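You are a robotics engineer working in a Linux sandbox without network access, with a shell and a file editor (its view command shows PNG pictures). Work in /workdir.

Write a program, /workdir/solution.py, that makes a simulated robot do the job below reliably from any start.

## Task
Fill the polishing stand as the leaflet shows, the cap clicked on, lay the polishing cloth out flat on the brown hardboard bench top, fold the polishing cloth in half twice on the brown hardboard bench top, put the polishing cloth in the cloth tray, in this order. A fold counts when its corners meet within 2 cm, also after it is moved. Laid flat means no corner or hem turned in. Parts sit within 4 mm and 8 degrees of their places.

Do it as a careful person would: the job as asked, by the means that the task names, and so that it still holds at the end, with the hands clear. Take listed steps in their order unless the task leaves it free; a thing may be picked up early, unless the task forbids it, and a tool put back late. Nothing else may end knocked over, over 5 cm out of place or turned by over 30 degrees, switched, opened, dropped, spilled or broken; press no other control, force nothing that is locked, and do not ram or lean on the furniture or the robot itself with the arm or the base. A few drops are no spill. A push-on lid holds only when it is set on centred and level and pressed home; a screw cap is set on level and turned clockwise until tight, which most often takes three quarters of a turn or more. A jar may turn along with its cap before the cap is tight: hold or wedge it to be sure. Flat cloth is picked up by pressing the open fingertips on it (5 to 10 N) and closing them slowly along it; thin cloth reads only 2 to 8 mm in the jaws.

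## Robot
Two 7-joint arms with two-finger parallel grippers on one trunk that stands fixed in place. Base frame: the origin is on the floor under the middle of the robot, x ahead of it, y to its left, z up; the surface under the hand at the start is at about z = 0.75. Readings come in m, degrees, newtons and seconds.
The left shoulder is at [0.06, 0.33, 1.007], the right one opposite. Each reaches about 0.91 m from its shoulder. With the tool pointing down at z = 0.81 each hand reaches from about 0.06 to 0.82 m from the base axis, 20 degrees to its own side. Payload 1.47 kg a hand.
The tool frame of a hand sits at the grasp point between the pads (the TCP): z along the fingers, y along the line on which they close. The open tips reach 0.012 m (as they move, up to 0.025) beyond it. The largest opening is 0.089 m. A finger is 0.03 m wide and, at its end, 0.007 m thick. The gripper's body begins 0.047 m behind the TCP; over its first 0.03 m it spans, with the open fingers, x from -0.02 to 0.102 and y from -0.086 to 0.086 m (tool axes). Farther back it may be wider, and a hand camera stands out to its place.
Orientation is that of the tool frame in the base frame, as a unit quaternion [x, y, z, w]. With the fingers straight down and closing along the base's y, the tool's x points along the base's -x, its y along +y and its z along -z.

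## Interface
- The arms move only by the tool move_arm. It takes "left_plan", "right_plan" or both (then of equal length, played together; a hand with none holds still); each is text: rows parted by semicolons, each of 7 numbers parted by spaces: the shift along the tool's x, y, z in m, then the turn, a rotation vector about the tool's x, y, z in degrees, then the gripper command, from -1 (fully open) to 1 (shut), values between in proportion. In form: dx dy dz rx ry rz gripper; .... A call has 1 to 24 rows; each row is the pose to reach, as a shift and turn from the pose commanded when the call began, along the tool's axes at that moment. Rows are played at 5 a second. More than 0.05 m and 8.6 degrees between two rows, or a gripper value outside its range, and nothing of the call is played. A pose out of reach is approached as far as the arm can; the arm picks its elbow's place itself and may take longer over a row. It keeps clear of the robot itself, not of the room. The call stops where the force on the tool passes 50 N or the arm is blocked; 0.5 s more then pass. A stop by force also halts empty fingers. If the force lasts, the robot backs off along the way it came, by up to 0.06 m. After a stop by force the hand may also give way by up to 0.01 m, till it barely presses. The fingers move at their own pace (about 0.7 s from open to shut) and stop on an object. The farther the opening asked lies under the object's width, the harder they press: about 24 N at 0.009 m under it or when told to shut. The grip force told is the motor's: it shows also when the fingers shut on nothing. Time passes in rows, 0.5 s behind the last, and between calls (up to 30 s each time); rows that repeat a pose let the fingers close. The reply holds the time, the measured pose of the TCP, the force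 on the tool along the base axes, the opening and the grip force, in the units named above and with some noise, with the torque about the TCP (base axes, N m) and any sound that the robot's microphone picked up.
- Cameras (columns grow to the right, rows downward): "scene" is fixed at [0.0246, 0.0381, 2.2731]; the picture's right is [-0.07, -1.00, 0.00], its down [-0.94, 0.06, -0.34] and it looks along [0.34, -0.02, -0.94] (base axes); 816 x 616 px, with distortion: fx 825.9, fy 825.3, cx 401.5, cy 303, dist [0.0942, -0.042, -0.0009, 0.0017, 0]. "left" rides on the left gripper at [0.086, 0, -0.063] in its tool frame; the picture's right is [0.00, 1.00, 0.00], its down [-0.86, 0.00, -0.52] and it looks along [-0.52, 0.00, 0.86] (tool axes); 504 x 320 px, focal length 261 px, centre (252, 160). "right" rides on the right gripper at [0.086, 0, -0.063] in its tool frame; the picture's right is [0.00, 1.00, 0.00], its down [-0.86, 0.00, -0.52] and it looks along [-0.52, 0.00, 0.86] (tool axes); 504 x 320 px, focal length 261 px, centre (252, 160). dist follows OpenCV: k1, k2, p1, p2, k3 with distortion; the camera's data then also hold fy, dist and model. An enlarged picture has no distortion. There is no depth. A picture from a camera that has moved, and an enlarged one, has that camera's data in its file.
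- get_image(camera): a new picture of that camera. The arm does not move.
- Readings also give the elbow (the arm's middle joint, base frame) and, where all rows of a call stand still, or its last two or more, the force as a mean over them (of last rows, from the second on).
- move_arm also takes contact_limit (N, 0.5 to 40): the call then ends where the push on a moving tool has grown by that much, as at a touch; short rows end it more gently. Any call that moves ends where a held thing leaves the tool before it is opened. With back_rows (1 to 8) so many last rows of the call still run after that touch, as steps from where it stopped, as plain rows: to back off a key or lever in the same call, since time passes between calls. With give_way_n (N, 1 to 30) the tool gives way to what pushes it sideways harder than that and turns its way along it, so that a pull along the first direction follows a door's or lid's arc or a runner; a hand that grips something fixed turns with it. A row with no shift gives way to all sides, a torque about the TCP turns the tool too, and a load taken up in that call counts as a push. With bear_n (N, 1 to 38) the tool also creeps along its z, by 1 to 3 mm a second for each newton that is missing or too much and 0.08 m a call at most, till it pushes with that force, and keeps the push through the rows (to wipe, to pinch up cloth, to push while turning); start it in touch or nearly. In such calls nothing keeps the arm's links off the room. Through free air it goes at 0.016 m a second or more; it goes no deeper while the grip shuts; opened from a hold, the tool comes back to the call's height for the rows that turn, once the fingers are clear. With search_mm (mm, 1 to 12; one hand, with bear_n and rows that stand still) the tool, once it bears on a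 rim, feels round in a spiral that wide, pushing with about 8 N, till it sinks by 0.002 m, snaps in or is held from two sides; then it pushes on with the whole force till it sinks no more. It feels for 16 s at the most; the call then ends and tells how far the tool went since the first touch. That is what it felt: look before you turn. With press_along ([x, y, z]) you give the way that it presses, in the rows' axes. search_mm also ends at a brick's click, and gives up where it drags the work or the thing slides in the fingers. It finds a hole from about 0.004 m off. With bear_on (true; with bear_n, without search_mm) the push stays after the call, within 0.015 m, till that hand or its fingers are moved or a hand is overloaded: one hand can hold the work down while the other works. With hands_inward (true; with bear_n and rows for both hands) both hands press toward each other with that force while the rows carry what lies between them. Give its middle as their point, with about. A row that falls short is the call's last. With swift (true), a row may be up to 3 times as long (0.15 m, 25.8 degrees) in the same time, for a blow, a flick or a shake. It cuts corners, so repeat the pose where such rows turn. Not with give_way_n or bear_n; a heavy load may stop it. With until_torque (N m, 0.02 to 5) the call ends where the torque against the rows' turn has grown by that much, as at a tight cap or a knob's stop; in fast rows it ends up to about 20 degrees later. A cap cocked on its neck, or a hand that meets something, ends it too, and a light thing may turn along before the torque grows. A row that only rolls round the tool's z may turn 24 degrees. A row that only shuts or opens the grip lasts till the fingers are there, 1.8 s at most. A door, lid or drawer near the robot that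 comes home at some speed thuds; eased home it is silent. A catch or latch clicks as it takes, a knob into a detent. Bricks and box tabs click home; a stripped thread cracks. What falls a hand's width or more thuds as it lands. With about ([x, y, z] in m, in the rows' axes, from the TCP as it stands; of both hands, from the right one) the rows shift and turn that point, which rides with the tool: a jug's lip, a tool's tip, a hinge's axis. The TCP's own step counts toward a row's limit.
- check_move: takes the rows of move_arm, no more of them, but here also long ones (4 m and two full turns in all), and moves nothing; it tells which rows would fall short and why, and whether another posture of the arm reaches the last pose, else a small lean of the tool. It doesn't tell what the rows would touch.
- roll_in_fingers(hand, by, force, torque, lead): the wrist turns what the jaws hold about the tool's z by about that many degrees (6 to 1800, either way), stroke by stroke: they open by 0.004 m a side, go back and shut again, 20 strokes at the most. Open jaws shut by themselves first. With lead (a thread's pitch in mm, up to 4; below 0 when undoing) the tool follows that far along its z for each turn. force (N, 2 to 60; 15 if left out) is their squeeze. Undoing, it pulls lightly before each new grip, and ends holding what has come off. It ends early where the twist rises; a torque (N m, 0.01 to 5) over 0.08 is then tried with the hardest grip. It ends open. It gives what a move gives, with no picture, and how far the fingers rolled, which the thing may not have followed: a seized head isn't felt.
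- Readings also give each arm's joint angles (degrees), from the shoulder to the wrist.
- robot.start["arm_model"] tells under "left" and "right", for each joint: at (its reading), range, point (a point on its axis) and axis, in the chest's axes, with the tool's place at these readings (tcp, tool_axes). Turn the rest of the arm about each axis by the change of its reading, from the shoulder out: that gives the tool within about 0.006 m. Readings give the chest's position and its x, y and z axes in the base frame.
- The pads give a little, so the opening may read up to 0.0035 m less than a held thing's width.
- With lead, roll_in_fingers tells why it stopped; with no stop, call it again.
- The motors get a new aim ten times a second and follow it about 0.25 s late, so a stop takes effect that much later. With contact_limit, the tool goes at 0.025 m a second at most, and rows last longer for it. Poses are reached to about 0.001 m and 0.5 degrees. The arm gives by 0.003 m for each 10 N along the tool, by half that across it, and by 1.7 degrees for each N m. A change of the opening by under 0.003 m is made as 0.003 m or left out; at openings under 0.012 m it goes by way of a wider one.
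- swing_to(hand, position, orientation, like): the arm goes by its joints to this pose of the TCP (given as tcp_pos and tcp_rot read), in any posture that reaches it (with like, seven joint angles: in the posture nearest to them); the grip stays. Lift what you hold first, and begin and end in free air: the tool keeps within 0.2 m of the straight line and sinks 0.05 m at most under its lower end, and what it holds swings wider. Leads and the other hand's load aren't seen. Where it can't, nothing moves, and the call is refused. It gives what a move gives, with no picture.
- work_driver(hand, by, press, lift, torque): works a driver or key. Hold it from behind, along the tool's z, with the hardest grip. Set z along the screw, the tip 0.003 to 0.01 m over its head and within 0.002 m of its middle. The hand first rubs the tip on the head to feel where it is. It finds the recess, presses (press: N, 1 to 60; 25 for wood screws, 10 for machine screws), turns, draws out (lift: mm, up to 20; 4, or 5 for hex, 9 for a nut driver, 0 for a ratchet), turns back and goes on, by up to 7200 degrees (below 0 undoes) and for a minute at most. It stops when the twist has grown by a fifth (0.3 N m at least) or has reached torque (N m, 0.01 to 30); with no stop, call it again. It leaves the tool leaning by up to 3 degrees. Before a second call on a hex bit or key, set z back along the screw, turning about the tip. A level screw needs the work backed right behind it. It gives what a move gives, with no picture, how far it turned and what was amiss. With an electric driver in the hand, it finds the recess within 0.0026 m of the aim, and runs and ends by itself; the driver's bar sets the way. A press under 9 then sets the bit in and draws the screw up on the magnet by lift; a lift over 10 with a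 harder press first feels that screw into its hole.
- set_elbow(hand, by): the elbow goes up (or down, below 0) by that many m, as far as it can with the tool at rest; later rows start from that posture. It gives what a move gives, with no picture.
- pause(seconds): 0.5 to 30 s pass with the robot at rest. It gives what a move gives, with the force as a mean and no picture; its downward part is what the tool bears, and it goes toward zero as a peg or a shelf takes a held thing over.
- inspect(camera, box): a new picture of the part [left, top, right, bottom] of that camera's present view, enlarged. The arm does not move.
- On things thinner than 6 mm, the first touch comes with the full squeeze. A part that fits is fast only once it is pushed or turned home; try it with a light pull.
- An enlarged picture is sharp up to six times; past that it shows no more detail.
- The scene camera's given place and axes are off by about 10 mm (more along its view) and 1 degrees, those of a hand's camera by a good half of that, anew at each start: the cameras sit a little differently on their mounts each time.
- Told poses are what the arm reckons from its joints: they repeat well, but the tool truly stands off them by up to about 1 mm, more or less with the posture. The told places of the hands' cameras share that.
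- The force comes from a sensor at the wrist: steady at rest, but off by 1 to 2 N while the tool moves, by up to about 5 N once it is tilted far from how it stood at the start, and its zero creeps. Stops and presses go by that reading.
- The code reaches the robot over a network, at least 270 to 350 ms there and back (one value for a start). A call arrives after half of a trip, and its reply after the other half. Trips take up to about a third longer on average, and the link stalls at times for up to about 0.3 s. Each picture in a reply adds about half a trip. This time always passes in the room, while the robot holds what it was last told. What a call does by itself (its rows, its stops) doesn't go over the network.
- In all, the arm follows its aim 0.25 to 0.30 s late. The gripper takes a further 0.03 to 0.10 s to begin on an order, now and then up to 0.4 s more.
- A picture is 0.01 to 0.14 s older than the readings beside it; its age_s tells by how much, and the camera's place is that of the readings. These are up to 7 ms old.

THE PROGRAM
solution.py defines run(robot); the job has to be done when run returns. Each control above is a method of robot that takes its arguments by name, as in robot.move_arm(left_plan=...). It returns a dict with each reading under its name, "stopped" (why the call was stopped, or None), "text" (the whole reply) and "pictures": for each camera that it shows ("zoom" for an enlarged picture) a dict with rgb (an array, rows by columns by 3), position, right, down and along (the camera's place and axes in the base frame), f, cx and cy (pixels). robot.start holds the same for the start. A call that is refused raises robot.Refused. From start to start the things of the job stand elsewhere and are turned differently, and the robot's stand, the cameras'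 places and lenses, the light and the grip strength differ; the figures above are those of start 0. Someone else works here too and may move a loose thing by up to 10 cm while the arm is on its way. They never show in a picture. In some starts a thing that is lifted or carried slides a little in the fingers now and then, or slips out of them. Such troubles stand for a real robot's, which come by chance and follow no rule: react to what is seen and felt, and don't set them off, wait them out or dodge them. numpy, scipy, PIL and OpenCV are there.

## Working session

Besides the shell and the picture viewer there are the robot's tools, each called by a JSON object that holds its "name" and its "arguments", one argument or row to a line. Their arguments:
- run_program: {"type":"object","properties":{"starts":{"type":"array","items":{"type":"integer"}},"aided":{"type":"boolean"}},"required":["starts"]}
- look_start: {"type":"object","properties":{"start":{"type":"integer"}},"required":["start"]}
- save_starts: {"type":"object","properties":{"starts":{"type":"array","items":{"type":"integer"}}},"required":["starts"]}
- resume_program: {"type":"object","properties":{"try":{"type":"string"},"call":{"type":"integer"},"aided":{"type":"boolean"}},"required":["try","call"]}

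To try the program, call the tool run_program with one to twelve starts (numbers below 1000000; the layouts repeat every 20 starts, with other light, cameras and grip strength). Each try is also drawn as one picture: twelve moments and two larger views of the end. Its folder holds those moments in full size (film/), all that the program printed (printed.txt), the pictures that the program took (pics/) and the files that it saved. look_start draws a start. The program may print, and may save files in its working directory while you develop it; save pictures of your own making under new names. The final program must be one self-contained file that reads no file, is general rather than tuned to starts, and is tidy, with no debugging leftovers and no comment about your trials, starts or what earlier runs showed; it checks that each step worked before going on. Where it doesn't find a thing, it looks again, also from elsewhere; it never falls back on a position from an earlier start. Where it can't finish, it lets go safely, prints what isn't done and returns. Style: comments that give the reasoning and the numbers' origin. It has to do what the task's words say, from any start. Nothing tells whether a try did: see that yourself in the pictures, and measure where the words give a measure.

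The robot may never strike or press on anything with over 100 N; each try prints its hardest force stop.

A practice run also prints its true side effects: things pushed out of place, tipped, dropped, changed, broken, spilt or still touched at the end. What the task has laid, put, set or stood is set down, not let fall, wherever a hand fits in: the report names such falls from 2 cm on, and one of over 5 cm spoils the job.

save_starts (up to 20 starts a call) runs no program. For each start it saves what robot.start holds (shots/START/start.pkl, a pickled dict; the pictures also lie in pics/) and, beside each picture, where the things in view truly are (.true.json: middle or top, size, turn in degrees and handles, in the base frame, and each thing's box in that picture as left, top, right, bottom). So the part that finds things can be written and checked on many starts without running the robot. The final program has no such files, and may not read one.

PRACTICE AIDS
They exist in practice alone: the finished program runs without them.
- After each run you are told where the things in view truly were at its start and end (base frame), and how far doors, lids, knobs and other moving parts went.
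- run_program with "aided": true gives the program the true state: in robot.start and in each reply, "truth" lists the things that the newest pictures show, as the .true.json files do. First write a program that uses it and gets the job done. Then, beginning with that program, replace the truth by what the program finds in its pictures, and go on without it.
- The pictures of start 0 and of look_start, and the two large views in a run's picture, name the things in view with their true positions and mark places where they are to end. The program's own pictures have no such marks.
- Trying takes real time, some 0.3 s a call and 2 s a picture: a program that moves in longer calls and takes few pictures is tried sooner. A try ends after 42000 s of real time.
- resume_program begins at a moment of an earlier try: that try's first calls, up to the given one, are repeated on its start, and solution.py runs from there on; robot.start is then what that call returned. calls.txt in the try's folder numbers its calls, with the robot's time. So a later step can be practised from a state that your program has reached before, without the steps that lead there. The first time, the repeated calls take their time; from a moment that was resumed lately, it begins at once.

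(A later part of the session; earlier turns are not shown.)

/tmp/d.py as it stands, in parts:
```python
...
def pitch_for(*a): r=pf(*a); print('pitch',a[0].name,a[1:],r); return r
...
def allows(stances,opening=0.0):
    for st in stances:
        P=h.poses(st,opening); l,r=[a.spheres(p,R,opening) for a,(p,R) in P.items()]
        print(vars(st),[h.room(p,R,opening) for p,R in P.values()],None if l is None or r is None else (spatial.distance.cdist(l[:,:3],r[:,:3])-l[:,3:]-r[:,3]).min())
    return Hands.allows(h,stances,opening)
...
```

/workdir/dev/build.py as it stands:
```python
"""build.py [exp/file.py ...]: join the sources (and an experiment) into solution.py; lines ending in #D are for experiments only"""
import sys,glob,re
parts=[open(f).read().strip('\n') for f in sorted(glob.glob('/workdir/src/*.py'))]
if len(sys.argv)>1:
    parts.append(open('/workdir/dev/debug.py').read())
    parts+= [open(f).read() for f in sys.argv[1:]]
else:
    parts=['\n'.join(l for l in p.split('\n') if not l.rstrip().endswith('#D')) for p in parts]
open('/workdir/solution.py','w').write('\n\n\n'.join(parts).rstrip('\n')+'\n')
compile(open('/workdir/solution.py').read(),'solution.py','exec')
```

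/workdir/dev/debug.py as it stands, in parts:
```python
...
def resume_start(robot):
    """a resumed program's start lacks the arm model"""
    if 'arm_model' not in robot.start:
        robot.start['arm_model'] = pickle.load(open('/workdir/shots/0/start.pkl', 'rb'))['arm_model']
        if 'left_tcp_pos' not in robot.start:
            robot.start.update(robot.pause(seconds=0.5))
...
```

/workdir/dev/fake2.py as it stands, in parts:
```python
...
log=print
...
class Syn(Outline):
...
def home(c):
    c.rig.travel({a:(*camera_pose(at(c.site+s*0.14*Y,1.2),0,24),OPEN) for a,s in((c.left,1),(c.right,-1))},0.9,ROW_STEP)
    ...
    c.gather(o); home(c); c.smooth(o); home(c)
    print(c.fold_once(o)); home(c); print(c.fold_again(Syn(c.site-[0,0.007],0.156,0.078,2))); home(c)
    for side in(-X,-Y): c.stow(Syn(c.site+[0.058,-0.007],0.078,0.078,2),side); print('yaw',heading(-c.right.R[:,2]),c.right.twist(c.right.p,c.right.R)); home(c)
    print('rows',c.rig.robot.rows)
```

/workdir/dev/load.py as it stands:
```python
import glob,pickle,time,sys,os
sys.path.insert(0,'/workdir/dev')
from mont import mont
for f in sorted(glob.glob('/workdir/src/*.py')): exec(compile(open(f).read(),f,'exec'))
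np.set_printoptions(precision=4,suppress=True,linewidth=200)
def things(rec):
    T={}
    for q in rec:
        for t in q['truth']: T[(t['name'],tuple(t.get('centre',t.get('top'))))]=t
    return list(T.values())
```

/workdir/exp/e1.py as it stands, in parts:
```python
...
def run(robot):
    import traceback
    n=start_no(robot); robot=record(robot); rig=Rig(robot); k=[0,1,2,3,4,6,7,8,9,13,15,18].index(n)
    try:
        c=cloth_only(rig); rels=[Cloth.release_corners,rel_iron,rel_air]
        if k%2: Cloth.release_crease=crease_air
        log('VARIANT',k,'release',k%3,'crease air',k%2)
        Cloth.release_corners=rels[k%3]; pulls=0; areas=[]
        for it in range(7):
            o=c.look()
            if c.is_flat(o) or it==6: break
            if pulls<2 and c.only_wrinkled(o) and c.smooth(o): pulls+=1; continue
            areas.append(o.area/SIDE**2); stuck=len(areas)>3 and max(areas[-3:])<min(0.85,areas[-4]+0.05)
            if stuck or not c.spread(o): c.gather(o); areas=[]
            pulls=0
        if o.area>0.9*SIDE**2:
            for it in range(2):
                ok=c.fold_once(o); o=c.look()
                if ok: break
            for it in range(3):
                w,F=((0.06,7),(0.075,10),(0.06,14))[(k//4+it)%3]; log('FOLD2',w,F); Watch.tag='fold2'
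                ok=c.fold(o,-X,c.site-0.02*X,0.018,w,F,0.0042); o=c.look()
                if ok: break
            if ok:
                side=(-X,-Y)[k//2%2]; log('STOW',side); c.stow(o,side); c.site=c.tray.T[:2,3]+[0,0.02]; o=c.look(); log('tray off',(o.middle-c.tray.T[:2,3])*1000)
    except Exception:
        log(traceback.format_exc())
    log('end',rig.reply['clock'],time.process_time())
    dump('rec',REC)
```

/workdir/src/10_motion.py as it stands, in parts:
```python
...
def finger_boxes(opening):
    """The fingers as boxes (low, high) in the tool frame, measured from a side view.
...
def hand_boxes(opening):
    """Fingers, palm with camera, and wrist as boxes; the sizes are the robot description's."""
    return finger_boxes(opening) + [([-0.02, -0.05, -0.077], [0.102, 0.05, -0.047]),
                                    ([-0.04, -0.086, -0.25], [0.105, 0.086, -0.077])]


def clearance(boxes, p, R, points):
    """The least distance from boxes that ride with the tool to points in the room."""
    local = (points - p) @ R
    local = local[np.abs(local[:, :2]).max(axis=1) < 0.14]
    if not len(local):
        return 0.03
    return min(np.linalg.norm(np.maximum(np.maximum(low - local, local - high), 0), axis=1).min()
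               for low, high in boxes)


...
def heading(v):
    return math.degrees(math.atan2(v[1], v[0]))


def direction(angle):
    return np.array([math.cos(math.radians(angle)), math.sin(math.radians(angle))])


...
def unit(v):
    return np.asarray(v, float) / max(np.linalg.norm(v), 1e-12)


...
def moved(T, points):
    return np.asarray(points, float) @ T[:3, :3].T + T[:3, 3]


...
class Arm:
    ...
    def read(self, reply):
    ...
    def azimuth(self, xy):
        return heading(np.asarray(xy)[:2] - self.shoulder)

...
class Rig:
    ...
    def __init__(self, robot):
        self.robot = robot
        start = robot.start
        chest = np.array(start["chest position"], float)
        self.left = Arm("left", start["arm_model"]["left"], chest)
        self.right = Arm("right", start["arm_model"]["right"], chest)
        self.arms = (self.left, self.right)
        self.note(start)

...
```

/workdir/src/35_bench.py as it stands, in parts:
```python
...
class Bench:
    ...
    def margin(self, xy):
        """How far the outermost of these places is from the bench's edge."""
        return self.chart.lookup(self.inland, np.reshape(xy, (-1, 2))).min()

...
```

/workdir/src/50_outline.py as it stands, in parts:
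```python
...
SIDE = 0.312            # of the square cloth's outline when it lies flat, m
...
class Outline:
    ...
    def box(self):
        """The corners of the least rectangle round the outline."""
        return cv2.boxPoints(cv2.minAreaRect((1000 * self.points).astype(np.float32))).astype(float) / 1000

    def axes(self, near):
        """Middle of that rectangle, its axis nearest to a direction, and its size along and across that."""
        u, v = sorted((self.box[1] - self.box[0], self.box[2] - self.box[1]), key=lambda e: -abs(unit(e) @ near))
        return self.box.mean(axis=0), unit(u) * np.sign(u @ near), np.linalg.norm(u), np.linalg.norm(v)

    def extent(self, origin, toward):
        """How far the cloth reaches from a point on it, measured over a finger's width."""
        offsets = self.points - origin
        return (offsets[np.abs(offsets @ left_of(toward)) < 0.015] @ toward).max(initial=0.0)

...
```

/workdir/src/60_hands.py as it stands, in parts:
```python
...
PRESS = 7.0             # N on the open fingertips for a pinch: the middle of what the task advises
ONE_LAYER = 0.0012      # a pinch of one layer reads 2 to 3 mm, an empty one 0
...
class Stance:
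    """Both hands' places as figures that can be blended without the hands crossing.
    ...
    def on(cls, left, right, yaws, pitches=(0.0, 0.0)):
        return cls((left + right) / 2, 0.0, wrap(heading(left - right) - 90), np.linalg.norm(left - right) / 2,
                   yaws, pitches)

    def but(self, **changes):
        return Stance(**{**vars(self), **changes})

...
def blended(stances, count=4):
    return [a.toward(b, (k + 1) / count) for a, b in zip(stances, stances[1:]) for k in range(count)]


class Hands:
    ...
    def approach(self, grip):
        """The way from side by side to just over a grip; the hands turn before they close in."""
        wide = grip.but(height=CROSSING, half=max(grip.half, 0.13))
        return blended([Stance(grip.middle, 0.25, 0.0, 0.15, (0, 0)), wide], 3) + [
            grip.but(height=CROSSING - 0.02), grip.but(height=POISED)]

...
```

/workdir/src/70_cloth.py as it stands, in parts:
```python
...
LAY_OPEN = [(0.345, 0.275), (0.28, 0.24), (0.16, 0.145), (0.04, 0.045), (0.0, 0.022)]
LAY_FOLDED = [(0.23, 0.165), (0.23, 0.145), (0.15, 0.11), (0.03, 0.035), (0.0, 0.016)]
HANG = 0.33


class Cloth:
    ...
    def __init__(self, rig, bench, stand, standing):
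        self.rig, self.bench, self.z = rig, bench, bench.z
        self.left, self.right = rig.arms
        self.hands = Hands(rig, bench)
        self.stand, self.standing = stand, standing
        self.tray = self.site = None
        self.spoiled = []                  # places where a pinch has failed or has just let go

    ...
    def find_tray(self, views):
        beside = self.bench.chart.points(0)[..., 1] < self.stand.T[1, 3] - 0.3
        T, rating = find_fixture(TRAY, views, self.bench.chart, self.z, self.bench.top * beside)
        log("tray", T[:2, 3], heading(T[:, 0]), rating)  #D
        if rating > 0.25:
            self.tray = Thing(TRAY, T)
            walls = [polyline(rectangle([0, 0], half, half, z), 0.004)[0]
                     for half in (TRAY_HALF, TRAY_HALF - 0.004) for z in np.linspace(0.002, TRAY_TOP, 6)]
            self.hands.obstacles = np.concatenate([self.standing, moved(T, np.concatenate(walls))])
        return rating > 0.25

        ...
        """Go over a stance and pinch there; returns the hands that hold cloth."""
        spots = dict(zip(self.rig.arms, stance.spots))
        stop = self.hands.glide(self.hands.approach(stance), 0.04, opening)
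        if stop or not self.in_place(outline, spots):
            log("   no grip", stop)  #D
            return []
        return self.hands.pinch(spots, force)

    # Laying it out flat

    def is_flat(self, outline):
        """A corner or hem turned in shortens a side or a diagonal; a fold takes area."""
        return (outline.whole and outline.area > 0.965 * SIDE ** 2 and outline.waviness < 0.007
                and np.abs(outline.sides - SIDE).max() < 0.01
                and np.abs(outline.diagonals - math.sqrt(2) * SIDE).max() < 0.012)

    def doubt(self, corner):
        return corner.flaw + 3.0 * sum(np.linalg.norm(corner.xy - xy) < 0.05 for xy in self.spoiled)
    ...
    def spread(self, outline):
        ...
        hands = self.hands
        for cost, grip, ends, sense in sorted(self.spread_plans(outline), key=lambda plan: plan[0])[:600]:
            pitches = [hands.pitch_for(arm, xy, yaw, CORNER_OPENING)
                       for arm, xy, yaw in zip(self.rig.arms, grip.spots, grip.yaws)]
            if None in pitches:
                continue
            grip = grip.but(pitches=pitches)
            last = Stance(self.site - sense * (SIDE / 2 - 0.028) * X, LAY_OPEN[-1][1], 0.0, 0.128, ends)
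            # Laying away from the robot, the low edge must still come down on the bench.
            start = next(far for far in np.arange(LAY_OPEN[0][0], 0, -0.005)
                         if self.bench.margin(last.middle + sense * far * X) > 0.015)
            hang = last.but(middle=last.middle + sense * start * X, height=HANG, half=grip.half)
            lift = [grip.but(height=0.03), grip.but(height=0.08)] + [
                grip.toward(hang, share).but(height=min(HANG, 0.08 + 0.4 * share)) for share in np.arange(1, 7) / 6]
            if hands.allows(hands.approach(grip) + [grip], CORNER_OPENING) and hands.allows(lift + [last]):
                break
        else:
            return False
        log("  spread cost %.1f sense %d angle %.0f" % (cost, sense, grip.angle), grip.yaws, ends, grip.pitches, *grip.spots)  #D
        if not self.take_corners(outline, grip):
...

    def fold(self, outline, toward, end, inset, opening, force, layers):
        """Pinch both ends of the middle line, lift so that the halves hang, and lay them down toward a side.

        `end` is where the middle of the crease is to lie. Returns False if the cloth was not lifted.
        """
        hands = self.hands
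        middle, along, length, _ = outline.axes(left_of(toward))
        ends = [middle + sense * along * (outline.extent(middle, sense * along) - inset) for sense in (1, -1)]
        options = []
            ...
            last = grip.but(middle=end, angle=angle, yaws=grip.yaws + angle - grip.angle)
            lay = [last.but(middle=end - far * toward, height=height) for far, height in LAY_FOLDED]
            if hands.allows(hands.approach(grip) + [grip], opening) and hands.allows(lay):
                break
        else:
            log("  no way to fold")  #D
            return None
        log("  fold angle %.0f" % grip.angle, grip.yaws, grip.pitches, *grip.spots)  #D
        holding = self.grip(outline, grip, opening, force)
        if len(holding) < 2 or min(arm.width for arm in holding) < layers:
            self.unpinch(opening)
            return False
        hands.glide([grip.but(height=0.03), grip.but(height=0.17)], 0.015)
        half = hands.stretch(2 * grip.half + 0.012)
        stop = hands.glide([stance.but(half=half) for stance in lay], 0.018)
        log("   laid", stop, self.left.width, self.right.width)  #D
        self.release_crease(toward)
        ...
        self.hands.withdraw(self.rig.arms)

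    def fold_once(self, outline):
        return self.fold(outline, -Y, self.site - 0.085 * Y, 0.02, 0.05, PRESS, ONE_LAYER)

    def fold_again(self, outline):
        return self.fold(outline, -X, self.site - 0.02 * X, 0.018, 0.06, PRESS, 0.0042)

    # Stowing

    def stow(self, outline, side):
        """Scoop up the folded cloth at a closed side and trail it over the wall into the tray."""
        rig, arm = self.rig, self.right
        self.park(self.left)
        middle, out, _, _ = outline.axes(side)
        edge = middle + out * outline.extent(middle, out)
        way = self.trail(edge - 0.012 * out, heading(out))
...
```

```bash
cd /workdir && python3 - <<'E'
p='/workdir/src/70_cloth.py'; s=open(p).read()
a=s.index('    def fold(self'); b=s.index('        holding = self.grip(outline, grip, opening, force)')
s=s[:a]+'''    def fold_plans(self, outline, creases, angles):
        """Grips on both ends of a middle line and the angles to lay it down at, with their costs."""
        for crease in creases:
            middle, along, _, _ = outline.axes(crease)
            ends = [middle + sense * along * (outline.extent(middle, sense * along) - FOLD_INSET) for sense in (1, -1)]
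            for spots, sides in itertools.product((ends, ends[::-1]), itertools.product((90, -90), repeat=2)):
                grip = Stance.on(*spots, (0, 0))
                grip = grip.but(yaws=grip.angle + np.array(sides))
                twist = sum(abs(yaw - arm.azimuth(xy)) for arm, xy, yaw in zip(self.rig.arms, spots, grip.yaws))
                # Leaning helps where the wrists would come too close to each other or to a forearm.
                for angle, lean in itertools.product(angles, (0, -8, 12)):
                    if abs(grip.angle) < 120 and abs(angle - grip.angle) < 100:
                        yield twist / 3 + abs(angle - grip.angle) + 3 * abs(lean), grip, lean, angle

    def fold(self, outline, creases, lays, opening, force, layers):
        """Pinch both ends of a middle line, lift so that the halves hang, and lay them down to one side.

        `lays` gives, for each angle of the hands, the direction to drag in. Returns
        whether the cloth was lifted, or None if no grip can be had.
        """
        hands = self.hands
        for _, grip, lean, angle in sorted(self.fold_plans(outline, creases, lays), key=lambda plan: plan[0]):
            pitches = [hands.pitch_for(arm, xy, yaw, opening, lean)
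                       for arm, xy, yaw in zip(self.rig.arms, grip.spots, grip.yaws)]
            if None in pitches:
                continue
            grip, toward = grip.but(pitches=pitches), direction(lays[angle])
            last = grip.but(middle=self.site + SIDE / 4 * toward, angle=angle, yaws=grip.yaws + angle - grip.angle)
            start = self.run_up(last, toward, LAY_FOLDED[0][0])
            lay = [last.but(middle=last.middle - min(far, start) * toward, height=height) for far, height in LAY_FOLDED]
            lay = blended([grip.but(height=0.17), lay[0]], 3) + lay[1:]
            if start > 0.17 and hands.allows(hands.approach(grip) + [grip], opening) and hands.allows(lay):
                break
        else:
            log("  no way to fold")  #D
            return None
        log("  fold angle %.0f to %.0f start %.3f" % (grip.angle, angle, start), grip.yaws, grip.pitches, *grip.spots)  #D
'''+s[b:]
a=s.index('    def fold_once'); b=s.index('    # Stowing')
s=s[:a]+'''    def fold_once(self, outline):
        """The first crease ends up pointing away from the robot, so that the hands are side by side for the second."""
        return self.fold(outline, (X, Y), {-90: -90, 90: -90, -60: -60, 60: -120}, 0.05, PRESS, ONE_LAYER)

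    def fold_again(self, outline, opening=0.06, force=PRESS):
        across = min(outline.box[1] - outline.box[0], outline.box[2] - outline.box[1], key=np.linalg.norm)
        return self.fold(outline, [unit(across)], {0: 180}, opening, force, 0.0042)

'''+s[b:]
s=s.replace('''            # Laying away from the robot, the low edge must still come down on the bench.
            start = next(far for far in np.arange(LAY_OPEN[0][0], 0, -0.005)
                         if self.bench.margin(last.middle + sense * far * X) > 0.015)
''','''            start = self.run_up(last, -sense * X, LAY_OPEN[0][0])
''')
s=s.replace('''    # Laying it out flat
''','''    def run_up(self, last, toward, longest):
        """How far behind the hands' last stance hanging cloth can come down on the bare bench."""
        hem = np.linspace(*last.but(half=last.half + 0.02).spots, 20)
        for far in np.arange(longest, 0, -0.005):
            line = hem - far * toward
            if self.bench.margin(line) > 0.01 and self.fixtures.query(line)[0].min() > 0.005:
                return far
        return 0.0

    # Laying it out flat
''')
s=s.replace('''            self.hands.obstacles = np.concatenate([self.standing, moved(T, np.concatenate(walls))])
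''','''            walls = moved(T, np.concatenate(walls))
            self.hands.obstacles = np.concatenate([self.standing, walls])
            self.fixtures = spatial.cKDTree(np.concatenate([self.stand.cloud, walls])[:, :2])
''')
s=s.replace("self.tray = self.site = None","self.tray = self.fixtures = self.site = None")
s=s.replace("HANG = 0.33\n","HANG = 0.33\nFOLD_INSET = 0.019      # a finger's half width and a little: its whole tip is on the cloth\n")
open(p,'w').write(s)
p='/workdir/src/10_motion.py'; s=open(p).read()
a=s.index('    """Fingers, palm with camera'); b=s.index('def clearance')
s=s[:a]+'''    """Fingers with their links, palm, camera and wrist as boxes, from the description and side views."""
    links = min(opening / 2 + 0.048, 0.086)
    return finger_boxes(opening) + [([-0.022, -links, -0.11], [0.022, links, -0.05]),
                                    ([-0.02, -0.05, -0.077], [0.05, 0.05, -0.047]),
                                    ([0.05, -0.045, -0.115], [0.105, 0.045, -0.047]),
                                    ([-0.05, -0.055, -0.25], [0.055, 0.055, -0.077])]


'''+s[b:]
open(p,'w').write(s)
p='/workdir/exp/e1.py'; s=open(p).read()
s=s.replace("ok=c.fold(o,-X,c.site-0.02*X,0.018,w,F,0.0042)","ok=c.fold_again(o,w,F)")
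open(p,'w').write(s)
p='/workdir/dev/fake2.py'; s=open(p).read()
s=s.replace("print(c.fold_once(o)); home(c); print(c.fold_again(Syn(c.site-[0,0.007],0.156,0.078,2)))","print(c.fold_once(o)); a=heading(c.left.tip-c.right.tip); home(c); print(c.fold_again(Syn(c.site,0.156,0.078,a+2)))").replace("c.site+[0.058,-0.007]","c.site")
open(p,'w').write(s)
E
python3 dev/fake2.py 0 1 4 5 6 7 8 9 15 18 2>&1 | grep -v "landed\|pinch\|taut\|laid\|scoop\|trailed\|^True\|^tray\|rows\|gather\|smooth\|site" | cut -c1-90
```

```text
===== 0
  spread cost 1.8 sense -1 angle 3 [-67.0151  47.9079] [-70.  45.] [0. 0.] [0.6159 0.1393]
  spread cost 1.3 sense 1 angle 3 [ 48.1781 -41.8562] [ 45. -45.] [0. 0.] [0.3608 0.1259] 
  fold angle 93 to 90 start 0.230 [2.997 2.997] [0. 0.] [ 0.3577 -0.0022] [0.6323 0.0122]
  fold angle 2 to 0 start 0.230 [ 91.9979 -88.0021] [-8. -8.] [0.4929 0.0644] [ 0.4971 -0.
yaw -46.389278811956515 53.050289786667804
yaw -48.82135117048004 50.70981062877951
===== 1
  spread cost 1.8 sense -1 angle 3 [-67.0151  47.9079] [-70.  45.] [0. 0.] [0.6159 0.1643]
  spread cost 1.3 sense 1 angle 3 [ 48.1781 -41.8562] [ 45. -45.] [0. 0.] [0.3608 0.1509] 
  fold angle 93 to 90 start 0.230 [2.997 2.997] [ 0. 12.] [0.3577 0.0228] [0.6323 0.0372]
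  fold angle 2 to 0 start 0.230 [ 91.9979 -88.0021] [-8. -8.] [0.4929 0.0894] [ 0.4971 -0.
yaw -98.54797518729858 -0.7819187423785934
yaw -100.47942031659055 -2.7190102769572775
===== 4
  spread cost 1.8 sense -1 angle 3 [-67.0151  47.9079] [-70.  45.] [0. 0.] [0.6659 0.1993]
  spread cost 1.3 sense 1 angle 3 [ 48.1781 -41.8562] [ 45. -45.] [0. 0.] [0.4108 0.1859] 
  fold angle 93 to 90 start 0.230 [2.997 2.997] [0. 6.] [0.4077 0.0578] [0.6823 0.0722]
  fold angle 2 to 0 start 0.230 [ 91.9979 -88.0021] [-8. -8.] [0.5429 0.1244] [0.5471 0.00
yaw -99.64688007171436 -5.664229042397153
yaw -99.45388249209832 -5.469772421784654
===== 5
  spread cost 1.8 sense -1 angle 3 [-67.0151  47.9079] [-70.  45.] [0. 0.] [0.6159 0.1743]
  spread cost 1.3 sense 1 angle 3 [ 48.1781 -41.8562] [ 45. -45.] [0. 0.] [0.3608 0.1609] 
  fold angle 93 to 90 start 0.230 [2.997 2.997] [ 0. 12.] [0.3577 0.0328] [0.6323 0.0472]
  fold angle 2 to 0 start 0.230 [ 91.9979 -88.0021] [-8. -8.] [0.4929 0.0994] [ 0.4971 -0.
yaw -77.66245264965443 17.061705233841906
yaw -79.53967687381025 15.217826814994652
===== 6
  spread cost 0.9 sense -1 angle 3 [-42.0151  47.9079] [-45.  45.] [0. 6.] [0.6459 0.3643]
  spread cost 1.3 sense 1 angle 3 [ 48.1781 138.1438] [ 45. 135.] [0. 0.] [0.3908 0.3509] 
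  fold angle 3 to 60 start 0.230 [-87.003  92.997] [0. 0.] [0.5178 0.3673] [0.5322 0.0927]
  no way to fold
None
yaw -82.42546657938772 -8.866035228815065
yaw -80.78897815502442 -7.218713768445127
===== 7
  spread cost 1.1 sense -1 angle 3 [137.9849  47.9079] [135.  45.] [0. 0.] [0.5659 0.3393]
  spread cost 1.3 sense 1 angle 3 [ 48.1781 138.1438] [ 45. 135.] [0. 0.] [0.3108 0.3259] 
  fold angle 93 to 90 start 0.230 [2.997 2.997] [ 0. 12.] [0.3077 0.1978] [0.5823 0.2122]
  fold angle 2 to 0 start 0.230 [ 91.9979 -88.0021] [-8. -8.] [0.4429 0.2644] [0.4471 0.14
yaw -75.1825389560081 4.812362233256323
yaw -78.30642928519872 1.700363383196077
===== 8
  spread cost 0.9 sense -1 angle 3 [-42.0151  47.9079] [-45.  45.] [0. 6.] [0.6459 0.3643]
  spread cost 1.3 sense 1 angle 3 [ 48.1781 138.1438] [ 45. 135.] [0. 0.] [0.3908 0.3509] 
  fold angle 3 to 60 start 0.230 [-87.003  92.997] [0. 0.] [0.5178 0.3673] [0.5322 0.0927]
  no way to fold
None
yaw -94.36257448808271 -27.943290965098186
yaw -96.04286652152294 -29.677654501495965
===== 9
  spread cost 1.8 sense -1 angle 3 [-67.0151  47.9079] [-70.  45.] [-6.  0.] [0.6159 0.339
  spread cost 2.1 sense 1 angle 3 [ 48.1781 113.1438] [ 45. 110.] [0. 0.] [0.3608 0.3259] 
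  fold angle 93 to 90 start 0.230 [2.997 2.997] [12. 24.] [0.3577 0.1978] [0.6323 0.2122]
  fold angle 2 to 0 start 0.230 [ 91.9979 -88.0021] [-8. -8.] [0.4929 0.2644] [0.4971 0.14
yaw -90.15688379481035 -21.533155331863583
yaw -90.46665451809614 -21.85022437319728
===== 15
  spread cost 1.8 sense -1 angle 3 [-67.0151  47.9079] [-70.  45.] [0. 0.] [0.5659 0.1793]
  spread cost 1.3 sense 1 angle 3 [ 48.1781 -41.8562] [ 45. -45.] [0. 0.] [0.3108 0.1659] 
  fold angle 93 to 90 start 0.230 [2.997 2.997] [ 0. 18.] [0.3077 0.0378] [0.5823 0.0522]
  fold angle 2 to 0 start 0.230 [ 91.9979 -88.0021] [-8. -8.] [0.4429 0.1044] [ 0.4471 -0.
yaw -70.86915455111078 22.754851071761294
yaw -70.7647368386453 22.857171971555175
===== 18
  spread cost 0.9 sense -1 angle 3 [-42.0151  47.9079] [-45.  45.] [6. 6.] [0.7059 0.2143]
  spread cost 1.3 sense 1 angle 3 [ 48.1781 -41.8562] [ 45. -45.] [0. 0.] [0.4508 0.2009] 
  fold angle 93 to 90 start 0.230 [2.997 2.997] [12. 18.] [0.4477 0.0728] [0.7223 0.0872]
  fold angle 2 to 0 start 0.230 [ 91.9979 -88.0021] [-8. -8.] [0.5829 0.1394] [0.5871 0.02
yaw -92.97584170751918 -1.8437584983038562
yaw -94.11390521545486 -2.984280915680614
```

```bash
cd /workdir && python3 - <<'E'
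import pickle
print(pickle.load(open('shots/0/start.pkl','rb'))['arm_model']['right']['range'])
p='/workdir/src/70_cloth.py'; s=open(p).read()
s=s.replace("{-90: -90, 90: -90, -60: -60, 60: -120}","{-90: -90, 90: -90, -75: -75, -60: -60}").replace("{0: 180}","{0: 180, 15: 195}")
s=s.replace('''                # Leaning helps where the wrists''','''                stretch = max(0.0, *(np.linalg.norm(xy - arm.shoulder) - 0.68 for arm, xy in zip(self.rig.arms, spots)))
                # Leaning helps where the wrists''').replace("yield twist / 3 + abs(angle - grip.angle) + 3 * abs(lean), grip","yield twist / 5 + 600 * stretch + abs(angle - grip.angle) + 3 * abs(lean), grip")
open(p,'w').write(s)
E
python3 dev/fake2.py 0 1 4 6 7 8 9 16 18 2>&1 | grep "===\|fold" | cut -c1-90
```

```text
[[-175.0, 175.0], [-116.0, 118.0], [-175.0, 175.0], [-3.0, 181.0], [-175.0, 175.0], [-95.0, 178.0], [-175.0, 175.0]]
===== 0
  fold angle 93 to 90 start 0.230 [2.997 2.997] [0. 0.] [ 0.3577 -0.0022] [0.6323 0.0122]
  fold angle 2 to 0 start 0.230 [ 91.9979 -88.0021] [-8. -8.] [0.4929 0.0644] [ 0.4971 -0.
===== 1
  fold angle 93 to 90 start 0.230 [2.997 2.997] [ 0. 12.] [0.3577 0.0228] [0.6323 0.0372]
  fold angle 2 to 0 start 0.230 [ 91.9979 -88.0021] [-8. -8.] [0.4929 0.0894] [ 0.4971 -0.
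===== 4
  fold angle -87 to -75 start 0.230 [2.997 2.997] [0. 0.] [0.6823 0.0722] [0.4077 0.0578]
  fold angle 17 to 15 start 0.230 [106.9908 -73.0092] [-8. -8.] [0.5276 0.1219] [0.5624 0.
===== 6
  fold angle 3 to -60 start 0.175 [92.997 92.997] [12. 12.] [0.5178 0.3673] [0.5322 0.0927
  fold angle 32 to 15 start 0.230 [121.9856 -58.0144] [-8. -8.] [0.4935 0.2806] [0.5566 0.
===== 7
  fold angle 93 to 90 start 0.230 [2.997 2.997] [ 0. 12.] [0.3077 0.1978] [0.5823 0.2122]
  fold angle 2 to 0 start 0.230 [ 91.9979 -88.0021] [-8. -8.] [0.4429 0.2644] [0.4471 0.14
===== 8
  fold angle 3 to -60 start 0.175 [92.997 92.997] [12. 12.] [0.5178 0.3673] [0.5322 0.0927
  fold angle 32 to 15 start 0.230 [121.9856 -58.0144] [-8. -8.] [0.4935 0.2806] [0.5566 0.
===== 9
  fold angle 3 to 90 start 0.230 [-87.003  92.997] [0. 0.] [0.4878 0.3423] [0.5022 0.0677]
  fold angle 2 to 0 start 0.230 [ 91.6135 -88.3865] [-8. -8.] [0.4933 0.2644] [0.4967 0.14
===== 16
  fold angle 93 to 90 start 0.230 [2.997 2.997] [ 0. 12.] [0.3077 0.1778] [0.5823 0.1922]
  fold angle 2 to 0 start 0.230 [ 91.9979 -88.0021] [-8. -8.] [0.4429 0.2444] [0.4471 0.12
===== 18
  fold angle -87 to -75 start 0.230 [2.997 2.997] [12. 12.] [0.7223 0.0872] [0.4477 0.0728
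  fold angle 17 to 15 start 0.230 [106.9908 -73.0092] [-8. -8.] [0.5676 0.1369] [0.6024 0.
```

```bash
cd /workdir && python3 dev/build.py exp/lib3.py exp/e1.py && timeout 500 python3 dev/fake.py runs/009_start2 3500 2>&1 | cut -c1-200 | tail -60
```

```text
06
  grasp merit 0.0149 [ 0.      0.     28.4151] [ 0.  0. -1.] 0.054000000000000006
cleared 4 0.0
right mount [ 0.0009  0.0053  0.0002 -0.0052 -0.0018 -0.0133] 735
tray [ 0.4807 -0.2815] 58.405649256462844 0.2954076130450462
site [0.4341 0.0701] [-0.01  0.01] -0.2342506690465011
VARIANT 2 release 2 crease air 0
LOOK heap t=0 n=66 area 0.350 sides 154 143 230 178 diag 224 269 wav 55 whole True flat False flaws 2.4 1.3 1.0 1.8 2.5 1.1
  TRUE open 0.34 top 68 sides 107 114 225 245 diag 196 266 at [[123, 39, 1], [110, -67, 1], [9, -120, 1], [-121, 64, 1]]
  spread cost 3.6 sense 1 angle 43 [-132.3163   -2.6451] [-135.  -45.] [0. 0.] [0.2937 0.0631] [ 0.4005 -0.0528]
   differs 0.00 0.00
   landed l h 12.0 F 0 r h 12.0 F 0
   pinch l w 35.0 r w 35.0
   taut at 290 pull 0.0 w 35.0 35.0
   laid None 0.03500022 0.03500022
LOOK spread t=0 n=83 area 0.350 sides 154 143 230 178 diag 224 269 wav 55 whole True flat False flaws 2.4 1.3 1.0 1.8 2.5 1.1
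  TRUE open 0.34 top 68 sides 107 114 225 245 diag 196 266 at [[123, 39, 1], [110, -67, 1], [9, -120, 1], [-121, 64, 1]]
  spread cost 3.6 sense 1 angle 43 [-132.3163   -2.6451] [-135.  -45.] [0. 0.] [0.2937 0.0631] [ 0.4005 -0.0528]
   differs 0.00 0.00
   landed l h 12.0 F 0 r h 12.0 F 0
   pinch l w 35.0 r w 35.0
   taut at 290 pull 0.0 w 35.0 35.0
   laid None 0.03500022 0.03500022
LOOK spread t=0 n=100 area 0.350 sides 154 143 230 178 diag 224 269 wav 55 whole True flat False flaws 2.4 1.3 1.0 1.8 2.5 1.1
  TRUE open 0.34 top 68 sides 107 114 225 245 diag 196 266 at [[123, 39, 1], [110, -67, 1], [9, -120, 1], [-121, 64, 1]]
  spread cost 3.6 sense 1 angle 43 [-132.3163   -2.6451] [-135.  -45.] [0. 0.] [0.2937 0.0631] [ 0.4005 -0.0528]
   differs 0.00 0.00
   landed l h 12.0 F 0 r h 12.0 F 0
   pinch l w 35.0 r w 35.0
   taut at 290 pull 0.0 w 35.0 35.0
   laid None 0.03500022 0.03500022
LOOK spread t=0 n=117 area 0.350 sides 154 143 230 178 diag 224 269 wav 55 whole True flat False flaws 2.4 1.3 1.0 1.8 2.5 1.1
  TRUE open 0.34 top 68 sides 107 114 225 245 diag 196 266 at [[123, 39, 1], [110, -67, 1], [9, -120, 1], [-121, 64, 1]]
  gather right [ 0.3869 -0.0644] 81.5601364872432 0.0
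   landed r h 12.0 F 0
   pinch r w 45.0
LOOK gather t=0 n=129 area 0.350 sides 154 143 230 178 diag 224 269 wav 55 whole True flat False flaws 2.4 1.3 1.0 1.8 2.5 1.1
  TRUE open 0.34 top 68 sides 107 114 225 245 diag 196 266 at [[123, 39, 1], [110, -67, 1], [9, -120, 1], [-121, 64, 1]]
  spread cost 6.0 sense 1 angle 51 [-96.693  -27.6451] [-160.  -70.] [0. 0.] [0.2992 0.0279] [ 0.4005 -0.0528]
   differs 0.01 0.02
   landed l h 12.0 F 0 r h 12.0 F 0
   pinch l w 35.0 r w 35.0
   taut at 290 pull 0.0 w 35.0 35.0
   laid None 0.03500022 0.03500022
LOOK spread t=0 n=146 area 0.350 sides 154 143 230 178 diag 224 269 wav 55 whole True flat False flaws 2.4 1.3 1.0 1.8 2.5 1.1
  TRUE open 0.34 top 68 sides 107 114 225 245 diag 196 266 at [[123, 39, 1], [110, -67, 1], [9, -120, 1], [-121, 64, 1]]
  spread cost 3.6 sense 1 angle 43 [-132.3163   -2.6451] [-135.  -45.] [0. 0.] [0.2937 0.0631] [ 0.4005 -0.0528]
   differs 0.00 0.00
   landed l h 12.0 F 0 r h 12.0 F 0
   pinch l w 35.0 r w 35.0
   taut at 290 pull 0.0 w 35.0 35.0
   laid None 0.03500022 0.03500022
LOOK spread t=0 n=163 area 0.350 sides 154 143 230 178 diag 224 269 wav 55 whole True flat False flaws 2.4 1.3 1.0 1.8 2.5 1.1
  TRUE open 0.34 top 68 sides 107 114 225 245 diag 196 266 at [[123, 39, 1], [110, -67, 1], [9, -120, 1], [-121, 64, 1]]
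end 0.0 20.321062608
```

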